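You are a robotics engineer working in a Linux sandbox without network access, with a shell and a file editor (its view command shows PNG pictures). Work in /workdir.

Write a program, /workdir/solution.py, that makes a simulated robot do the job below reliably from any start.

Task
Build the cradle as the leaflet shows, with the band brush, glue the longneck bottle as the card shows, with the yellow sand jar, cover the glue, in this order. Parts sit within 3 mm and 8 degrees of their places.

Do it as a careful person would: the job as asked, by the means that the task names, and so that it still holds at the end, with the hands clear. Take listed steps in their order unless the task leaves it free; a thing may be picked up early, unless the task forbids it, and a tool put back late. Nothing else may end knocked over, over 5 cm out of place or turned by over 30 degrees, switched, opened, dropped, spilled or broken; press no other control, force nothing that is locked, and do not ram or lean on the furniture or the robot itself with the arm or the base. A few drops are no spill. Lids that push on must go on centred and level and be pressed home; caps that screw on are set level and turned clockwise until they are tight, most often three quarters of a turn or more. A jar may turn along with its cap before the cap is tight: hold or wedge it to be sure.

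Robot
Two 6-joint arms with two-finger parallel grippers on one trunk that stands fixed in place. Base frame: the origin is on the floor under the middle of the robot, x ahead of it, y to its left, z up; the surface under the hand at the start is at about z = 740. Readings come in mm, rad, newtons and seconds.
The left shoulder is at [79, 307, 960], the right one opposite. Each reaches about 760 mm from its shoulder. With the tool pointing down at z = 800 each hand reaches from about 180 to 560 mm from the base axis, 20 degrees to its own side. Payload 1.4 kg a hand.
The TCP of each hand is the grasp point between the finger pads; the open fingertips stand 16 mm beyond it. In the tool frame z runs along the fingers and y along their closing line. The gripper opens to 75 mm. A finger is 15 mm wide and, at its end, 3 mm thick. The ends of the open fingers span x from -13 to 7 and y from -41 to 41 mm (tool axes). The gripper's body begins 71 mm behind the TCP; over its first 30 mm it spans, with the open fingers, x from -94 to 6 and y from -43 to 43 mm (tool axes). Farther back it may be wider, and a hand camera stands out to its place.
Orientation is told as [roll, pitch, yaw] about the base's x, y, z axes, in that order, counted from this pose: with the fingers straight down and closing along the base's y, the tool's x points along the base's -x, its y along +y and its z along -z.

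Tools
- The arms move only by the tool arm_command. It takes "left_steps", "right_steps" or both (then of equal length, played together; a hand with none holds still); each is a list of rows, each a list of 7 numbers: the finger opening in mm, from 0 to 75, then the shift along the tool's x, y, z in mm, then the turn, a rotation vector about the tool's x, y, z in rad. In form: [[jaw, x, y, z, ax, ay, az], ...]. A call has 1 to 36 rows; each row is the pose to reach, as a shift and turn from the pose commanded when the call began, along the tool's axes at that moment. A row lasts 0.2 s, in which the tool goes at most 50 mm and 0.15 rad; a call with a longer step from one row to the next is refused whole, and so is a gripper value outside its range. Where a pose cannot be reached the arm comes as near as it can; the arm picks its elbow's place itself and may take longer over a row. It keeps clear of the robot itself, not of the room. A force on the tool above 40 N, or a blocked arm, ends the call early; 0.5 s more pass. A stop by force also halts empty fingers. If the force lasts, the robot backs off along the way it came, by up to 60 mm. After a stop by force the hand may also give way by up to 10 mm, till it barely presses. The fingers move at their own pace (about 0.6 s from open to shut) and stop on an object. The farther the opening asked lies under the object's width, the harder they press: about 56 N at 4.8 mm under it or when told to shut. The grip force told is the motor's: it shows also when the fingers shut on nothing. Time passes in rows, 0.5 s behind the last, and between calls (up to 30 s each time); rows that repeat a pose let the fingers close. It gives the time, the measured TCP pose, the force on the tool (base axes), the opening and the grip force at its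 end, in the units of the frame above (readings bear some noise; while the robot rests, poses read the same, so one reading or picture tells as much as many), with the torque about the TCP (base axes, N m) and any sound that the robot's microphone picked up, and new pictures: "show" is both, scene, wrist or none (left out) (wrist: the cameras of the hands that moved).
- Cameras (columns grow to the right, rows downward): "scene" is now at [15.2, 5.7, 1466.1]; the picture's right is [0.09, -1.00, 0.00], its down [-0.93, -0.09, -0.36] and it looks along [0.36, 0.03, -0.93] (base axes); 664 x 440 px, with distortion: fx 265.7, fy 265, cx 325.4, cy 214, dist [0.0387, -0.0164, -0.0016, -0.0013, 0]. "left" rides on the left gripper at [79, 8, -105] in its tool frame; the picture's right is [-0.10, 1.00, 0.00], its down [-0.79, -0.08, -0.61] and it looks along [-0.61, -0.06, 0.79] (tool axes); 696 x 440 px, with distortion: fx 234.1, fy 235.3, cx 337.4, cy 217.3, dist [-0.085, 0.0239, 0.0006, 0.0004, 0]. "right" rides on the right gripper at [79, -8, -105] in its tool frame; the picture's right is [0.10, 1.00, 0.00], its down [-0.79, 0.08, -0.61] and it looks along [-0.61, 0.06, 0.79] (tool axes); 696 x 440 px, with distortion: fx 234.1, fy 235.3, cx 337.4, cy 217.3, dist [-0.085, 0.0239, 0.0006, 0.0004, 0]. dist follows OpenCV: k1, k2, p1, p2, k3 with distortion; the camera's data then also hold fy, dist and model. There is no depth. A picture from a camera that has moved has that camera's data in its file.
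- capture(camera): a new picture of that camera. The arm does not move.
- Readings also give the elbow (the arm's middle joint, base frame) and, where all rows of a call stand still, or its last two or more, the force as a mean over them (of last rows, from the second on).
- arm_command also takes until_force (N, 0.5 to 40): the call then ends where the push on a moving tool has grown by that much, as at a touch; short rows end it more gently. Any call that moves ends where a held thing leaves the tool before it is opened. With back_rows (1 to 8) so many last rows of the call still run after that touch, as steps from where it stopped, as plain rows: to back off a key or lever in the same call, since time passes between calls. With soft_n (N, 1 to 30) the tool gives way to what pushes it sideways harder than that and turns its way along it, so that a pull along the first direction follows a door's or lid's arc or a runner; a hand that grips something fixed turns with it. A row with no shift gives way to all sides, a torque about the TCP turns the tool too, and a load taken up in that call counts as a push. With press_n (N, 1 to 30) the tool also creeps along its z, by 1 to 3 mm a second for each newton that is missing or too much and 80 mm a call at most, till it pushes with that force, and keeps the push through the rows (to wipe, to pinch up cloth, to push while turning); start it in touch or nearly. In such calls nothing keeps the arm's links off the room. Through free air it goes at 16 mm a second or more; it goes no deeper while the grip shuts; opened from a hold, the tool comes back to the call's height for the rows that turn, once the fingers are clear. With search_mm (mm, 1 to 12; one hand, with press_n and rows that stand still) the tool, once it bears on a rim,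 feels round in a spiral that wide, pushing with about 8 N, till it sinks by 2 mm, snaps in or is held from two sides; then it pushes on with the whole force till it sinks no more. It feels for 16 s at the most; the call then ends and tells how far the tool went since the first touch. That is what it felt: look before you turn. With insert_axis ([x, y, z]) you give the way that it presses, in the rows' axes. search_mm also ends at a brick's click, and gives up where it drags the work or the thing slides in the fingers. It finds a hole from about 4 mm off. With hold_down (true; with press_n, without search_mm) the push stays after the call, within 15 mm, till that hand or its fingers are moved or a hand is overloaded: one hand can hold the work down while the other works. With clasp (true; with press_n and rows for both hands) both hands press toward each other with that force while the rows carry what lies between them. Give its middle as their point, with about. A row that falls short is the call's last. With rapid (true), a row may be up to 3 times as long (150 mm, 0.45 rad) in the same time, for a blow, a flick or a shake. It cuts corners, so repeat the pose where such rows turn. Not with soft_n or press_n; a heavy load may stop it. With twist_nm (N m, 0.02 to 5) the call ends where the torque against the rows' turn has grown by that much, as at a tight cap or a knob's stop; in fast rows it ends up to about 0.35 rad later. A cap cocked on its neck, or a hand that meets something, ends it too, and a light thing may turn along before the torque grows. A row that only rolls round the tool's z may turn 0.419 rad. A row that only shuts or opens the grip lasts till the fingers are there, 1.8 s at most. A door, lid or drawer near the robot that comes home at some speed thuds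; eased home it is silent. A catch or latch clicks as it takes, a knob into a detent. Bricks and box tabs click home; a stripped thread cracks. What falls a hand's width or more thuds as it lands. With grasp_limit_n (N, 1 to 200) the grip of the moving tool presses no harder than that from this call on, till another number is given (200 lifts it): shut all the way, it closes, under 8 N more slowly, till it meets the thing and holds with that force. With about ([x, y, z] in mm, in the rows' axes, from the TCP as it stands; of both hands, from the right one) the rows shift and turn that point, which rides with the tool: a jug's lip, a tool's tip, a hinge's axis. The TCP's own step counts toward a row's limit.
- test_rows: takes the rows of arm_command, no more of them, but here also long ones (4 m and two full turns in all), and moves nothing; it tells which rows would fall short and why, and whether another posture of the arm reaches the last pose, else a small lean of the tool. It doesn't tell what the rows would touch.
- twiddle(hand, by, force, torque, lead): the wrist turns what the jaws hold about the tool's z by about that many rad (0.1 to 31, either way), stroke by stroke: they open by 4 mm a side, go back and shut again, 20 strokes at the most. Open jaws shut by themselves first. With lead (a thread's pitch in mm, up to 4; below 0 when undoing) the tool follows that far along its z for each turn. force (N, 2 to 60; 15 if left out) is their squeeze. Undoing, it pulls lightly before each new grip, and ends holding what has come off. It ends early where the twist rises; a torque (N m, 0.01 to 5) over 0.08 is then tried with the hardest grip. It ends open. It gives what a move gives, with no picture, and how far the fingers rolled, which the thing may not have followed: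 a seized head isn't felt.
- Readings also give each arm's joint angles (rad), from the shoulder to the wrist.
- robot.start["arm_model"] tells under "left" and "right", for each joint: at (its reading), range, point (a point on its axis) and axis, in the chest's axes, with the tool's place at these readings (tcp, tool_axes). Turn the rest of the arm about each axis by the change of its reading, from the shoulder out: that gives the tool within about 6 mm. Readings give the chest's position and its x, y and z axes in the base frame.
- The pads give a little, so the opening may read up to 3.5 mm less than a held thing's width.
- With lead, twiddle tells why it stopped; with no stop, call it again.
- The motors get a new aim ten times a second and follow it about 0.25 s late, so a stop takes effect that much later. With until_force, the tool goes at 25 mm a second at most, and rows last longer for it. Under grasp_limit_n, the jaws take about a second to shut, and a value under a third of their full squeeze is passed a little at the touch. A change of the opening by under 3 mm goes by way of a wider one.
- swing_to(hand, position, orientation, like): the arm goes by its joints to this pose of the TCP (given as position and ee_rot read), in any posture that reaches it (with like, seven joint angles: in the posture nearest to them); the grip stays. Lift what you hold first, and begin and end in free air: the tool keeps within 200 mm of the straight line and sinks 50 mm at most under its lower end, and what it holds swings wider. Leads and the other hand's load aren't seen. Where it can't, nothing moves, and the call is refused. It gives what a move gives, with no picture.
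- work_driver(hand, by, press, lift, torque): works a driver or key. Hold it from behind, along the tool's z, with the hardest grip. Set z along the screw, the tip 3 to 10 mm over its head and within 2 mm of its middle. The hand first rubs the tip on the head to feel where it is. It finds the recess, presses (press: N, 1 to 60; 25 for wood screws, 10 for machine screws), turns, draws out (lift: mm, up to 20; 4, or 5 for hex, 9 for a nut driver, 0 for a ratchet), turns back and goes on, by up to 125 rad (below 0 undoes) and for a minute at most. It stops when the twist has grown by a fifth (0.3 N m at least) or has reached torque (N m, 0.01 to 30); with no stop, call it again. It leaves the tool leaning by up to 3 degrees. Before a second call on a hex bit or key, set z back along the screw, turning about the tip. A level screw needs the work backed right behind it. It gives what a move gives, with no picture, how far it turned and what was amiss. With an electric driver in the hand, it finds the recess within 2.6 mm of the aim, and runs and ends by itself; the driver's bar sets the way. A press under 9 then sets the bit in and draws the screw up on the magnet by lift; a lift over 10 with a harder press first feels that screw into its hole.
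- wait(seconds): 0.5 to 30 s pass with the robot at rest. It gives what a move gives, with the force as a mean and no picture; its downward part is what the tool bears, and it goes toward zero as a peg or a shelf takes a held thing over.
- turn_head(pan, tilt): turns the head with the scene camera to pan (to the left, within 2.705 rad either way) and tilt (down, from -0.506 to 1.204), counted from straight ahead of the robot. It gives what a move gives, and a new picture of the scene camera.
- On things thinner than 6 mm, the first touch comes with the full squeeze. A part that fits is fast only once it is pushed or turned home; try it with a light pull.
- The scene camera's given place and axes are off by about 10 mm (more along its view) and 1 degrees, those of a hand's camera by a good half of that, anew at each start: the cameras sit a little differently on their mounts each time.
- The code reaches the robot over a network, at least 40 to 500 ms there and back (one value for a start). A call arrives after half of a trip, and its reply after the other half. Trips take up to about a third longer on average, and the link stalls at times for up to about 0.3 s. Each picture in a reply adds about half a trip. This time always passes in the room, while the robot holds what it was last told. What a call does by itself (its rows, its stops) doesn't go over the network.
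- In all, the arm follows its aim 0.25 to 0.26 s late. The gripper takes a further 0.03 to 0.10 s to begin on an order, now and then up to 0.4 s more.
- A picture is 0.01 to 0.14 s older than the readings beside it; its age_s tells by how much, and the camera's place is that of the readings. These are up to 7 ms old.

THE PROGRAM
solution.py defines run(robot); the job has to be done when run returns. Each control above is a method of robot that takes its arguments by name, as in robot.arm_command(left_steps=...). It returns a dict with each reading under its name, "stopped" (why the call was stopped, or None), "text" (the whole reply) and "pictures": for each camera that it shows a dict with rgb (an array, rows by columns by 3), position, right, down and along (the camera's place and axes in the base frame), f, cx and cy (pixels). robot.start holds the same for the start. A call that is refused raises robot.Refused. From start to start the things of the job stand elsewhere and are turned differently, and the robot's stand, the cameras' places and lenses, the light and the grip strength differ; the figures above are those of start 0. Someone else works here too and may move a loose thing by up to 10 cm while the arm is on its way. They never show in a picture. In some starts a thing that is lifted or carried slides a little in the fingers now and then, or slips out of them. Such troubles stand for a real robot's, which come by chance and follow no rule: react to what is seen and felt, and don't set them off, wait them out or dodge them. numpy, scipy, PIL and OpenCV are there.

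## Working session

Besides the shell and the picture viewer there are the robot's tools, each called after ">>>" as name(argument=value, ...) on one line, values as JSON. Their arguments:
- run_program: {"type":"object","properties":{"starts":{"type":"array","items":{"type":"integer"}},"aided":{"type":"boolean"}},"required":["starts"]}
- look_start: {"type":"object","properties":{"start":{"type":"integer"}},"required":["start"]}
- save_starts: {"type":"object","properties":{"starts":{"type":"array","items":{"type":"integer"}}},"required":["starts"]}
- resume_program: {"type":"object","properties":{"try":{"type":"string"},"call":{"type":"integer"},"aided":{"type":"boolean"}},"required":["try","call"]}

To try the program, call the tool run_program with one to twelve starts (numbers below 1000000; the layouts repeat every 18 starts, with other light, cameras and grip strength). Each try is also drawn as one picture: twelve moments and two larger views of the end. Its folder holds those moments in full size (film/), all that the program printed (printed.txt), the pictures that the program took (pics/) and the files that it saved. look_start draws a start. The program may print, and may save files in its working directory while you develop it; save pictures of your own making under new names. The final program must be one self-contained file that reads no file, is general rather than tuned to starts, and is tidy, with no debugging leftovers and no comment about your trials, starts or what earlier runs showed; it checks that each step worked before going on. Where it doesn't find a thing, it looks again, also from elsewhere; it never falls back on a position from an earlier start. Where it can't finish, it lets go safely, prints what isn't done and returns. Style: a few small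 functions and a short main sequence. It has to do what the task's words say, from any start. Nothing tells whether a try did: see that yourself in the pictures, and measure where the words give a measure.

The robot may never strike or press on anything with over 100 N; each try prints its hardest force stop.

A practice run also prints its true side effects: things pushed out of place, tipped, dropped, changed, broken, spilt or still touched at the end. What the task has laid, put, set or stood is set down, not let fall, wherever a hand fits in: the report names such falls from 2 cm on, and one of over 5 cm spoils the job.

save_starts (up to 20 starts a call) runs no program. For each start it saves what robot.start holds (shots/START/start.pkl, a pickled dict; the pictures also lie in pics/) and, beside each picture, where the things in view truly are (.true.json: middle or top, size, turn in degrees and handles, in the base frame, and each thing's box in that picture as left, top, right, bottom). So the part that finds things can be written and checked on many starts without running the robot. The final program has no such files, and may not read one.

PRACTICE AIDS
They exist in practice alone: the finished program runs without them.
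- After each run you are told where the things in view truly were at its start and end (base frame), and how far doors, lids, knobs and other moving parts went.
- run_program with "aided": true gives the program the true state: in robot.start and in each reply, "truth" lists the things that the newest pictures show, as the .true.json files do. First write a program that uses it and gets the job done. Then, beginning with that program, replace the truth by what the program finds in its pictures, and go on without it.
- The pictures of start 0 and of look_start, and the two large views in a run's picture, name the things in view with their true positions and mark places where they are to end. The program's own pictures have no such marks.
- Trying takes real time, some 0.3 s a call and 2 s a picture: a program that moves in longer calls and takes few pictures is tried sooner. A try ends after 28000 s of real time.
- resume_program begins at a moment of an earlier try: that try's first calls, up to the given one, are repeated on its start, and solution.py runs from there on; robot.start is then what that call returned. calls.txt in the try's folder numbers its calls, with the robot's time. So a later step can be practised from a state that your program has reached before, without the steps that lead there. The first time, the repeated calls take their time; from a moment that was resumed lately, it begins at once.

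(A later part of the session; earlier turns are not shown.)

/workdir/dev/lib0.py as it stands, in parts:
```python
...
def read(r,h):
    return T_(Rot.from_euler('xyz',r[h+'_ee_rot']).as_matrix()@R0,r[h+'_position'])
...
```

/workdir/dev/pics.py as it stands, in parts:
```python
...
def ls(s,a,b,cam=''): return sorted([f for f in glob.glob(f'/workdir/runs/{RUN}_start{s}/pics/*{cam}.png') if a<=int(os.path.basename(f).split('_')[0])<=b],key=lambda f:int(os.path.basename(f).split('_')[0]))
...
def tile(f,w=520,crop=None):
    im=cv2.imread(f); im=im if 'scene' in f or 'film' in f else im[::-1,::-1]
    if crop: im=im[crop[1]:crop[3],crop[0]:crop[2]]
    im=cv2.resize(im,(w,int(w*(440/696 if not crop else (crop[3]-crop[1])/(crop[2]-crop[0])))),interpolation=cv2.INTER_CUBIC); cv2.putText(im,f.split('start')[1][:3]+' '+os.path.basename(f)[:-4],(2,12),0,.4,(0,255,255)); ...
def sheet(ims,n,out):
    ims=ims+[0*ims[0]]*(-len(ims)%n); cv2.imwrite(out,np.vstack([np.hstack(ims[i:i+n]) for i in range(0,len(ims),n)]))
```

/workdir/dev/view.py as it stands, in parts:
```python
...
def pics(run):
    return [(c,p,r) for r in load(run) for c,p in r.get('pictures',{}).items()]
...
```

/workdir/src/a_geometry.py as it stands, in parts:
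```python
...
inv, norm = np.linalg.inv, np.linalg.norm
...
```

```bash
cd /workdir && cmp solution.py tmp/final_037.py && echo same && cat dev/pics.py && ls
```

```text
same
import cv2,glob,os,sys,numpy as np
def ls(s,a,b,cam=''): return sorted([f for f in glob.glob(f'/workdir/runs/{RUN}_start{s}/pics/*{cam}.png') if a<=int(os.path.basename(f).split('_')[0])<=b],key=lambda f:int(os.path.basename(f).split('_')[0]))
RUN='036'
def tile(f,w=520,crop=None):
    im=cv2.imread(f); im=im if 'scene' in f or 'film' in f else im[::-1,::-1]
    if crop: im=im[crop[1]:crop[3],crop[0]:crop[2]]
    im=cv2.resize(im,(w,int(w*(440/696 if not crop else (crop[3]-crop[1])/(crop[2]-crop[0])))),interpolation=cv2.INTER_CUBIC); cv2.putText(im,f.split('start')[1][:3]+' '+os.path.basename(f)[:-4],(2,12),0,.4,(0,255,255)); return im
def sheet(ims,n,out):
    ims=ims+[0*ims[0]]*(-len(ims)%n); cv2.imwrite(out,np.vstack([np.hstack(ims[i:i+n]) for i in range(0,len(ims),n)]))
dev
pics
runs
shots
solution.py
src
start0
tmp
```

```bash
cd /workdir && python3 - <<'E'
exec(open('/workdir/dev/pics.py').read())
RUN='037'
ims=[]
for s in (234,236,238,241,244,247,248):
    fs=ls(s,0,9999,'right')[-10:-1]
    ims+=[tile(f,210,(320,220,460,360)) for f in fs]
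sheet(ims,9,'tmp/coat037.png')
RUN='036'
ims=[]
for s in (231,232,233):
    fs=ls(s,0,9999,'right')[-10:-1]
    ims+=[tile(f,210,(320,220,460,360)) for f in fs]
sheet(ims,9,'tmp/coat036.png')
import numpy as np
seats=dict(c1=(-117.6,0),c2=(-24.6,0),r1=(-71.1,24),r2=(-71.1,-24),stop=(-136.6,0),fork=(89.1,0),pan=(42.1,0),guard=(42.1,62.1),bottle=(-14.6,0))
D={234:[(313,100,57),(249,1),(299,79),(254,54),(295,28),(239,-15),(361,175),(335,135),(283,169),(305,88)],
236:[(373,-3,49.5),(296,-93),(357,-22),(308,-42),(345,-73),(284,-107),(431,64),(400,28),(353,69),(364,-15)],
238:[(373,-51,59),(312,-152),(361,-72),(315,-100),(357,-124),(302,-168),(419,25),(395,-16),(341,17),(366,-64)],
241:[(443,1,63.5),(390,-105),(432,-21),(389,-52),None,(382,-121),(482,81),(462,38),(406,67),(436,-12)],
244:[(432,62,61.6),(376,-42),(421,41),(377,11),(420,-12),(367,-58),(475,140),(452,100),(398,128),(425,48)],
247:[(438,-37,61),(381,-140),(426,-58),(381,-88),(425,-111),(371,-156),(481,41),(458,0),(404,30),(431,-49)],
248:[(439,-36,61),(382,-139),(427,-57),(384,-85),(426,-109),(373,-155),(482,42),(460,0),(405,31),(432,-49)]}
for s,d in D.items():
    x,y,a=d[0]; a=np.radians(a); R=np.array([[np.cos(a),-np.sin(a)],[np.sin(a),np.cos(a)]])
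    print(s,{k:round(float(np.linalg.norm(np.array(p)-(x,y)-R@v)),1) for (k,v),p in zip(seats.items(),d[1:]) if p})
E
ls runs/037_start234 runs/037_start234/film
```

```text
234 {'c1': 0.4, 'c2': 0.7, 'r1': 0.6, 'r2': 0.9, 'stop': 0.6, 'fork': 0.6, 'pan': 1.0, 'guard': 0.9, 'bottle': 0.2}
236 {'c1': 0.9, 'c2': 0.3, 'r1': 0.8, 'r2': 0.4, 'stop': 0.3, 'fork': 0.8, 'pan': 1.1, 'guard': 0.4, 'bottle': 1.0}
238 {'c1': 0.5, 'c2': 0.7, 'r1': 0.9, 'r2': 0.3, 'stop': 0.7, 'fork': 0.4, 'pan': 1.1, 'guard': 0.5, 'bottle': 0.7}
241 {'c1': 0.9, 'c2': 0.0, 'r1': 0.8, 'stop': 0.3, 'fork': 0.8, 'pan': 0.7, 'guard': 0.6, 'bottle': 0.5}
244 {'c1': 0.6, 'c2': 0.9, 'r1': 0.1, 'r2': 0.7, 'stop': 0.2, 'fork': 0.7, 'pan': 1.0, 'guard': 0.8, 'bottle': 1.2}
247 {'c1': 0.1, 'c2': 0.5, 'r1': 1.6, 'r2': 0.5, 'stop': 0.9, 'fork': 0.2, 'pan': 0.4, 'guard': 0.1, 'bottle': 0.8}
248 {'c1': 0.1, 'c2': 0.5, 'r1': 1.6, 'r2': 1.0, 'stop': 0.5, 'fork': 0.2, 'pan': 1.0, 'guard': 0.1, 'bottle': 0.2}
runs/037_start234:
calls.txt
film
film.png
pics
printed.txt
solution.py

runs/037_start234/film:
00_0s.png
01_51s.png
02_103s.png
03_215s.png
04_339s.png
05_486s.png
06_614s.png
07_734s.png
08_877s.png
09_1162s.png
10_1440s.png
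11_1738s.png
```

View /workdir/tmp/coat037.png

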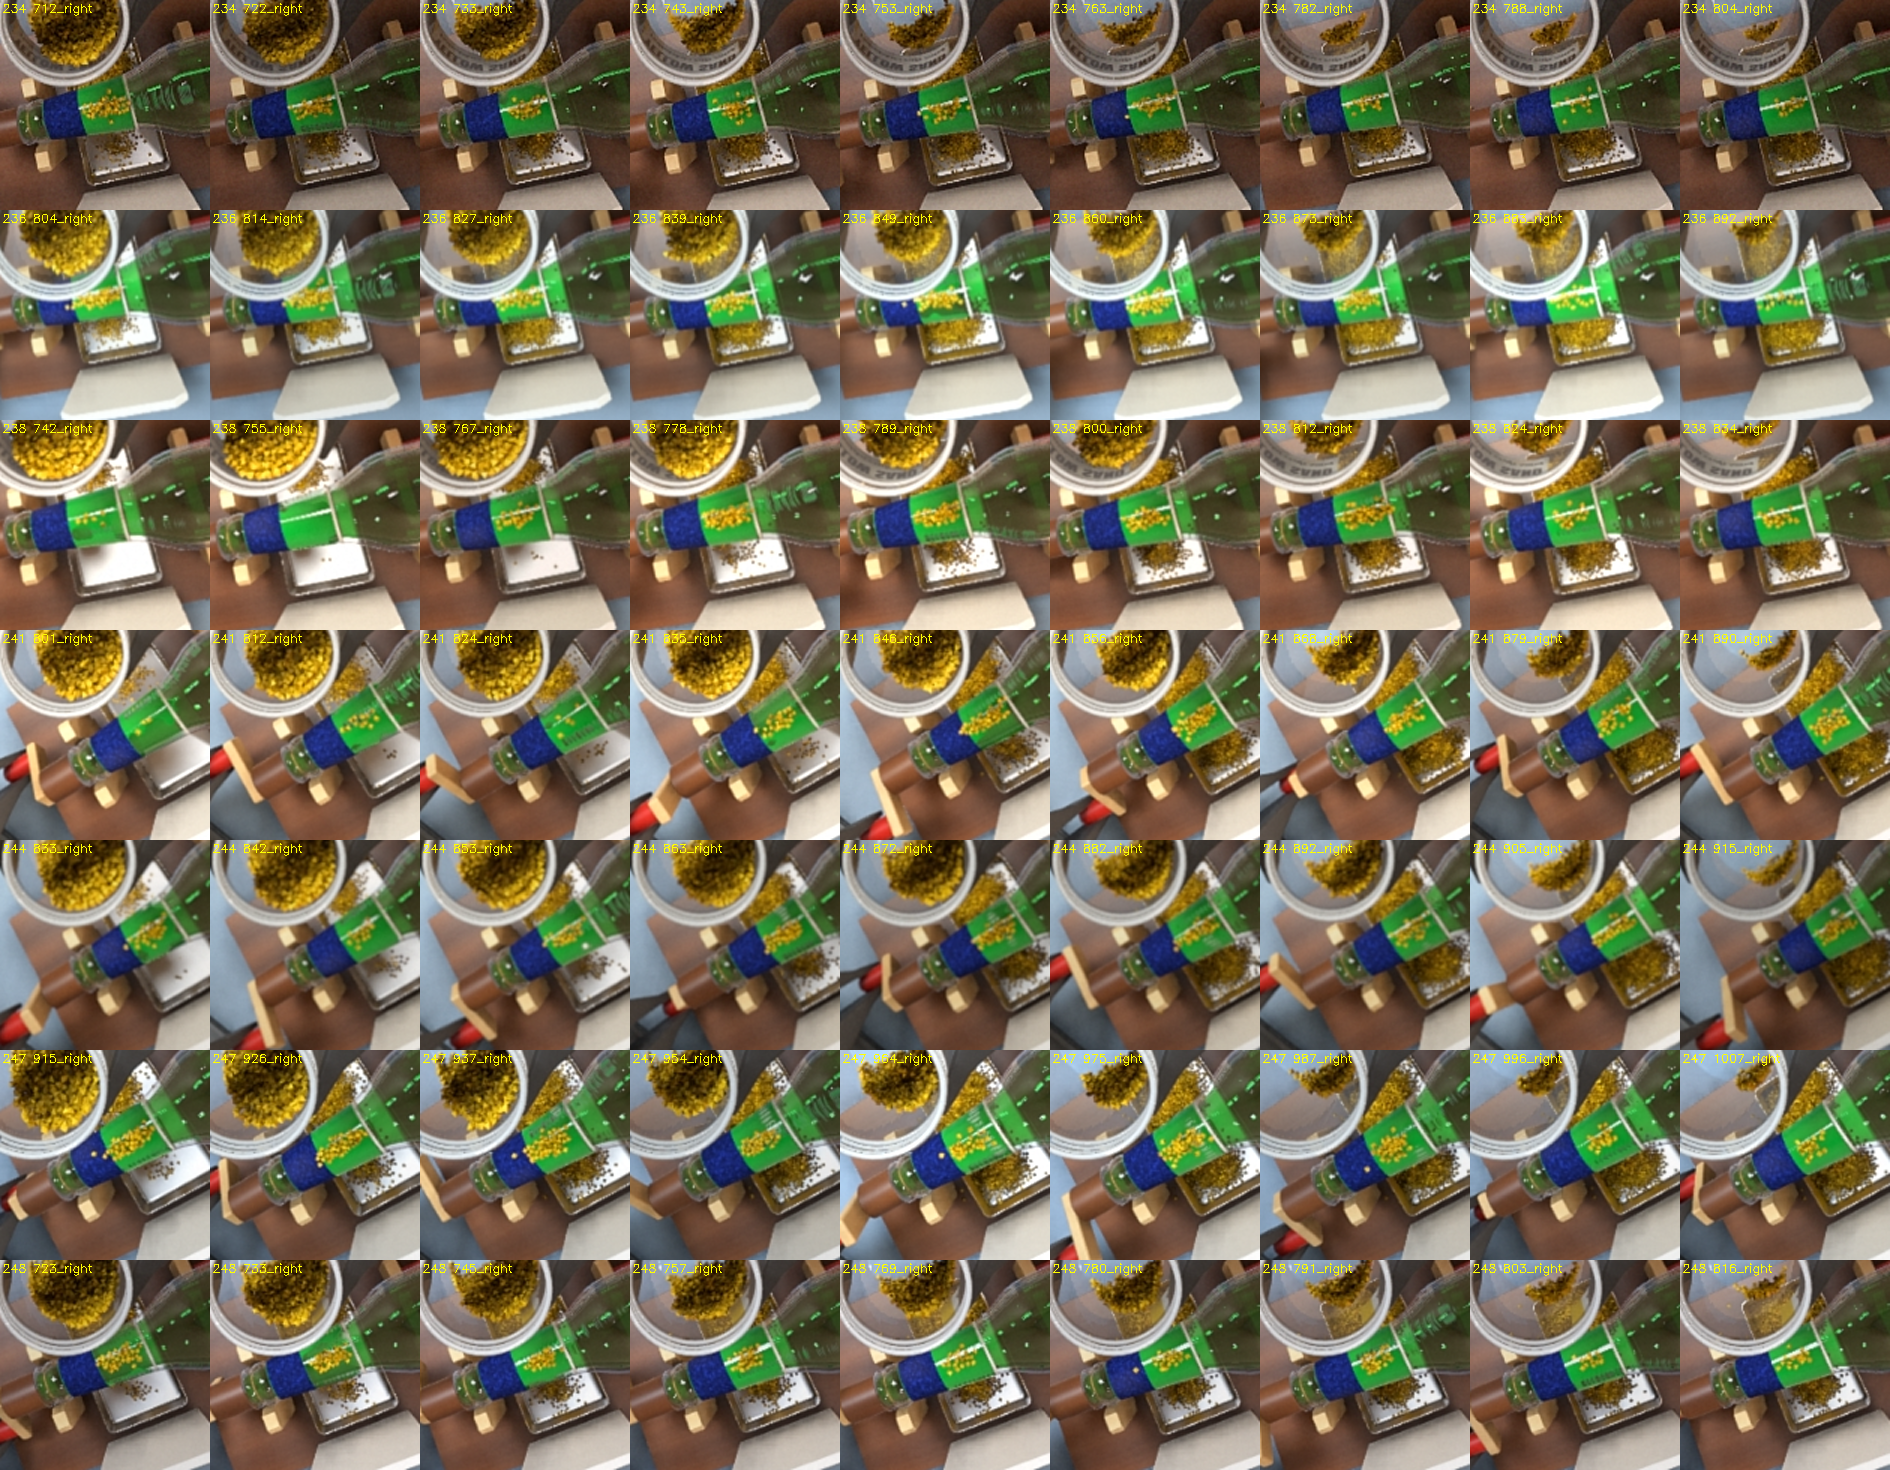

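View /workdir/tmp/coat036.png

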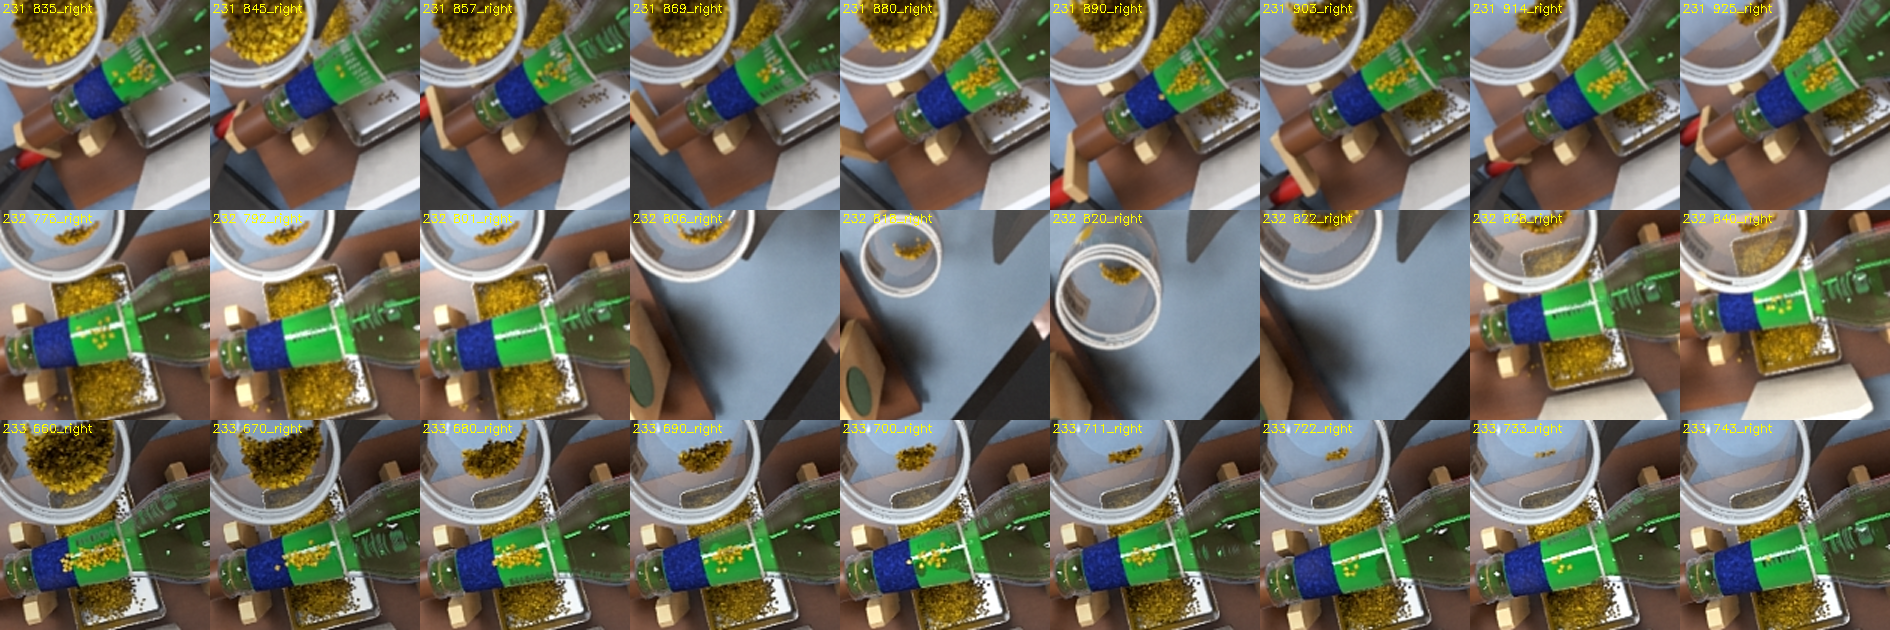

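```bash
cd /workdir; echo ---; tail -25 runs/037_start238/printed.txt; python3 - <<'E'
exec(open('/workdir/dev/pics.py').read())
RUN='037'
ims=[]
for s in (238,234):
    fs=ls(s,0,9999,'right')[-25:-1]
    ims+=[tile(f,236,(290,190,490,390)) for f in fs]
sheet(ims,8,'tmp/prepost037.png')
E
```

```text
---
Trouble: the guard leans in its slot
Trouble: the guard leans in its slot
```

View /workdir/tmp/prepost037.png

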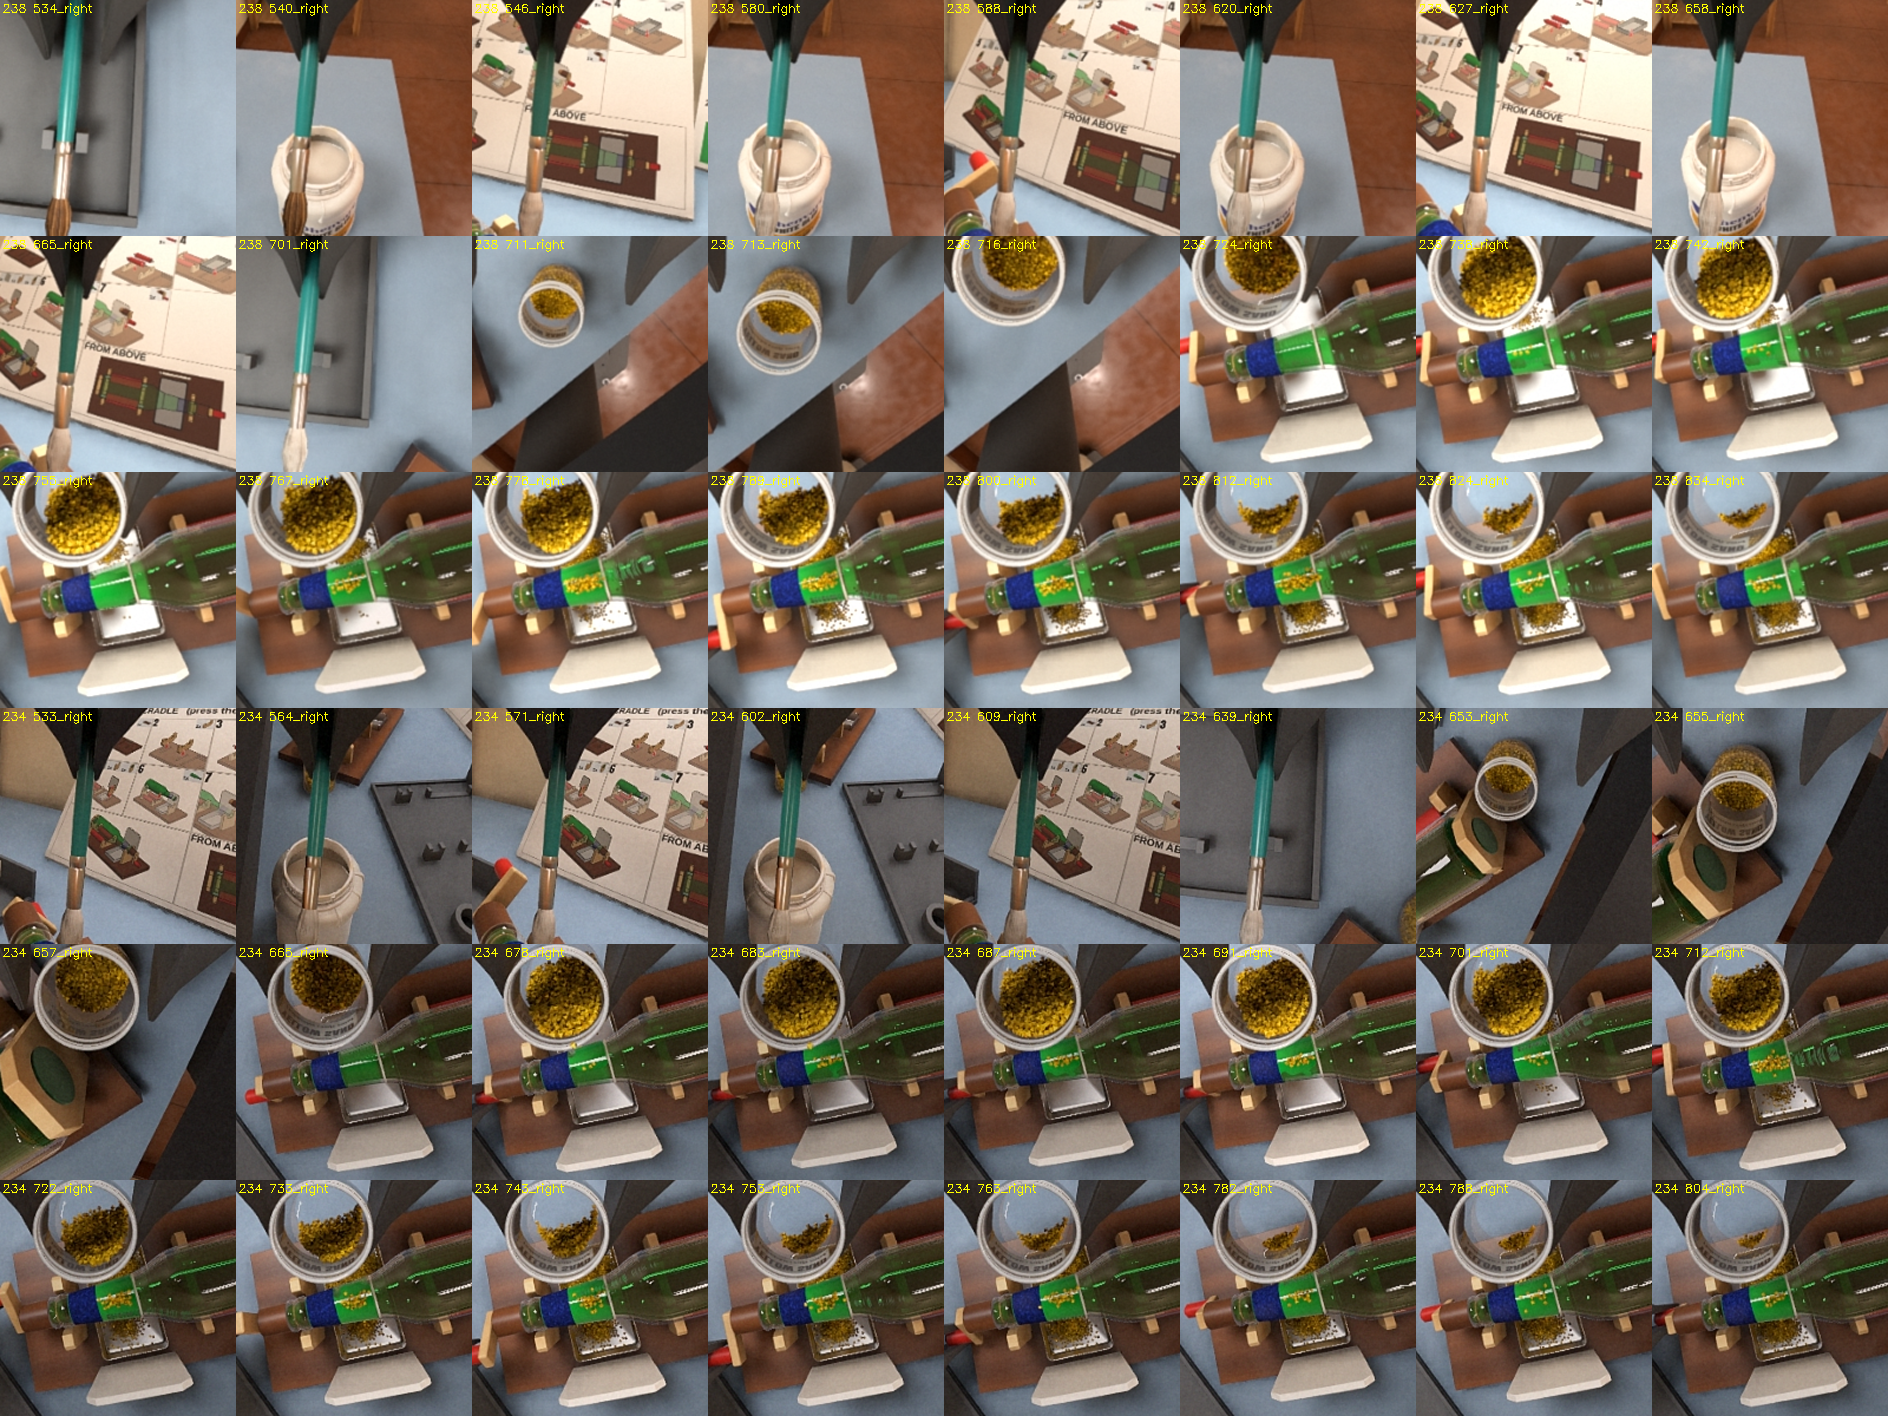

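View /workdir/runs/037_start238/film.png

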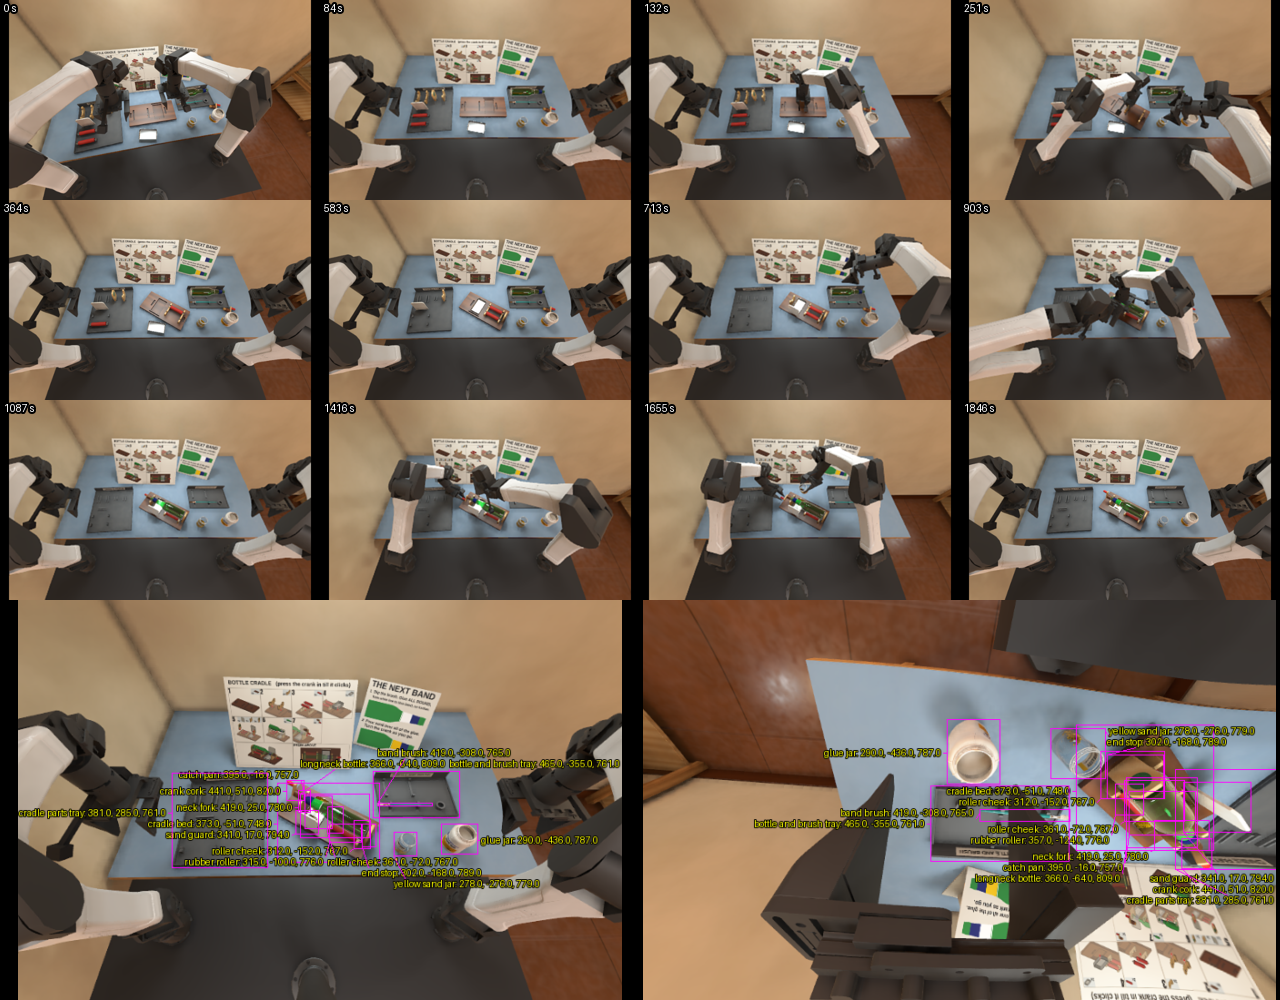

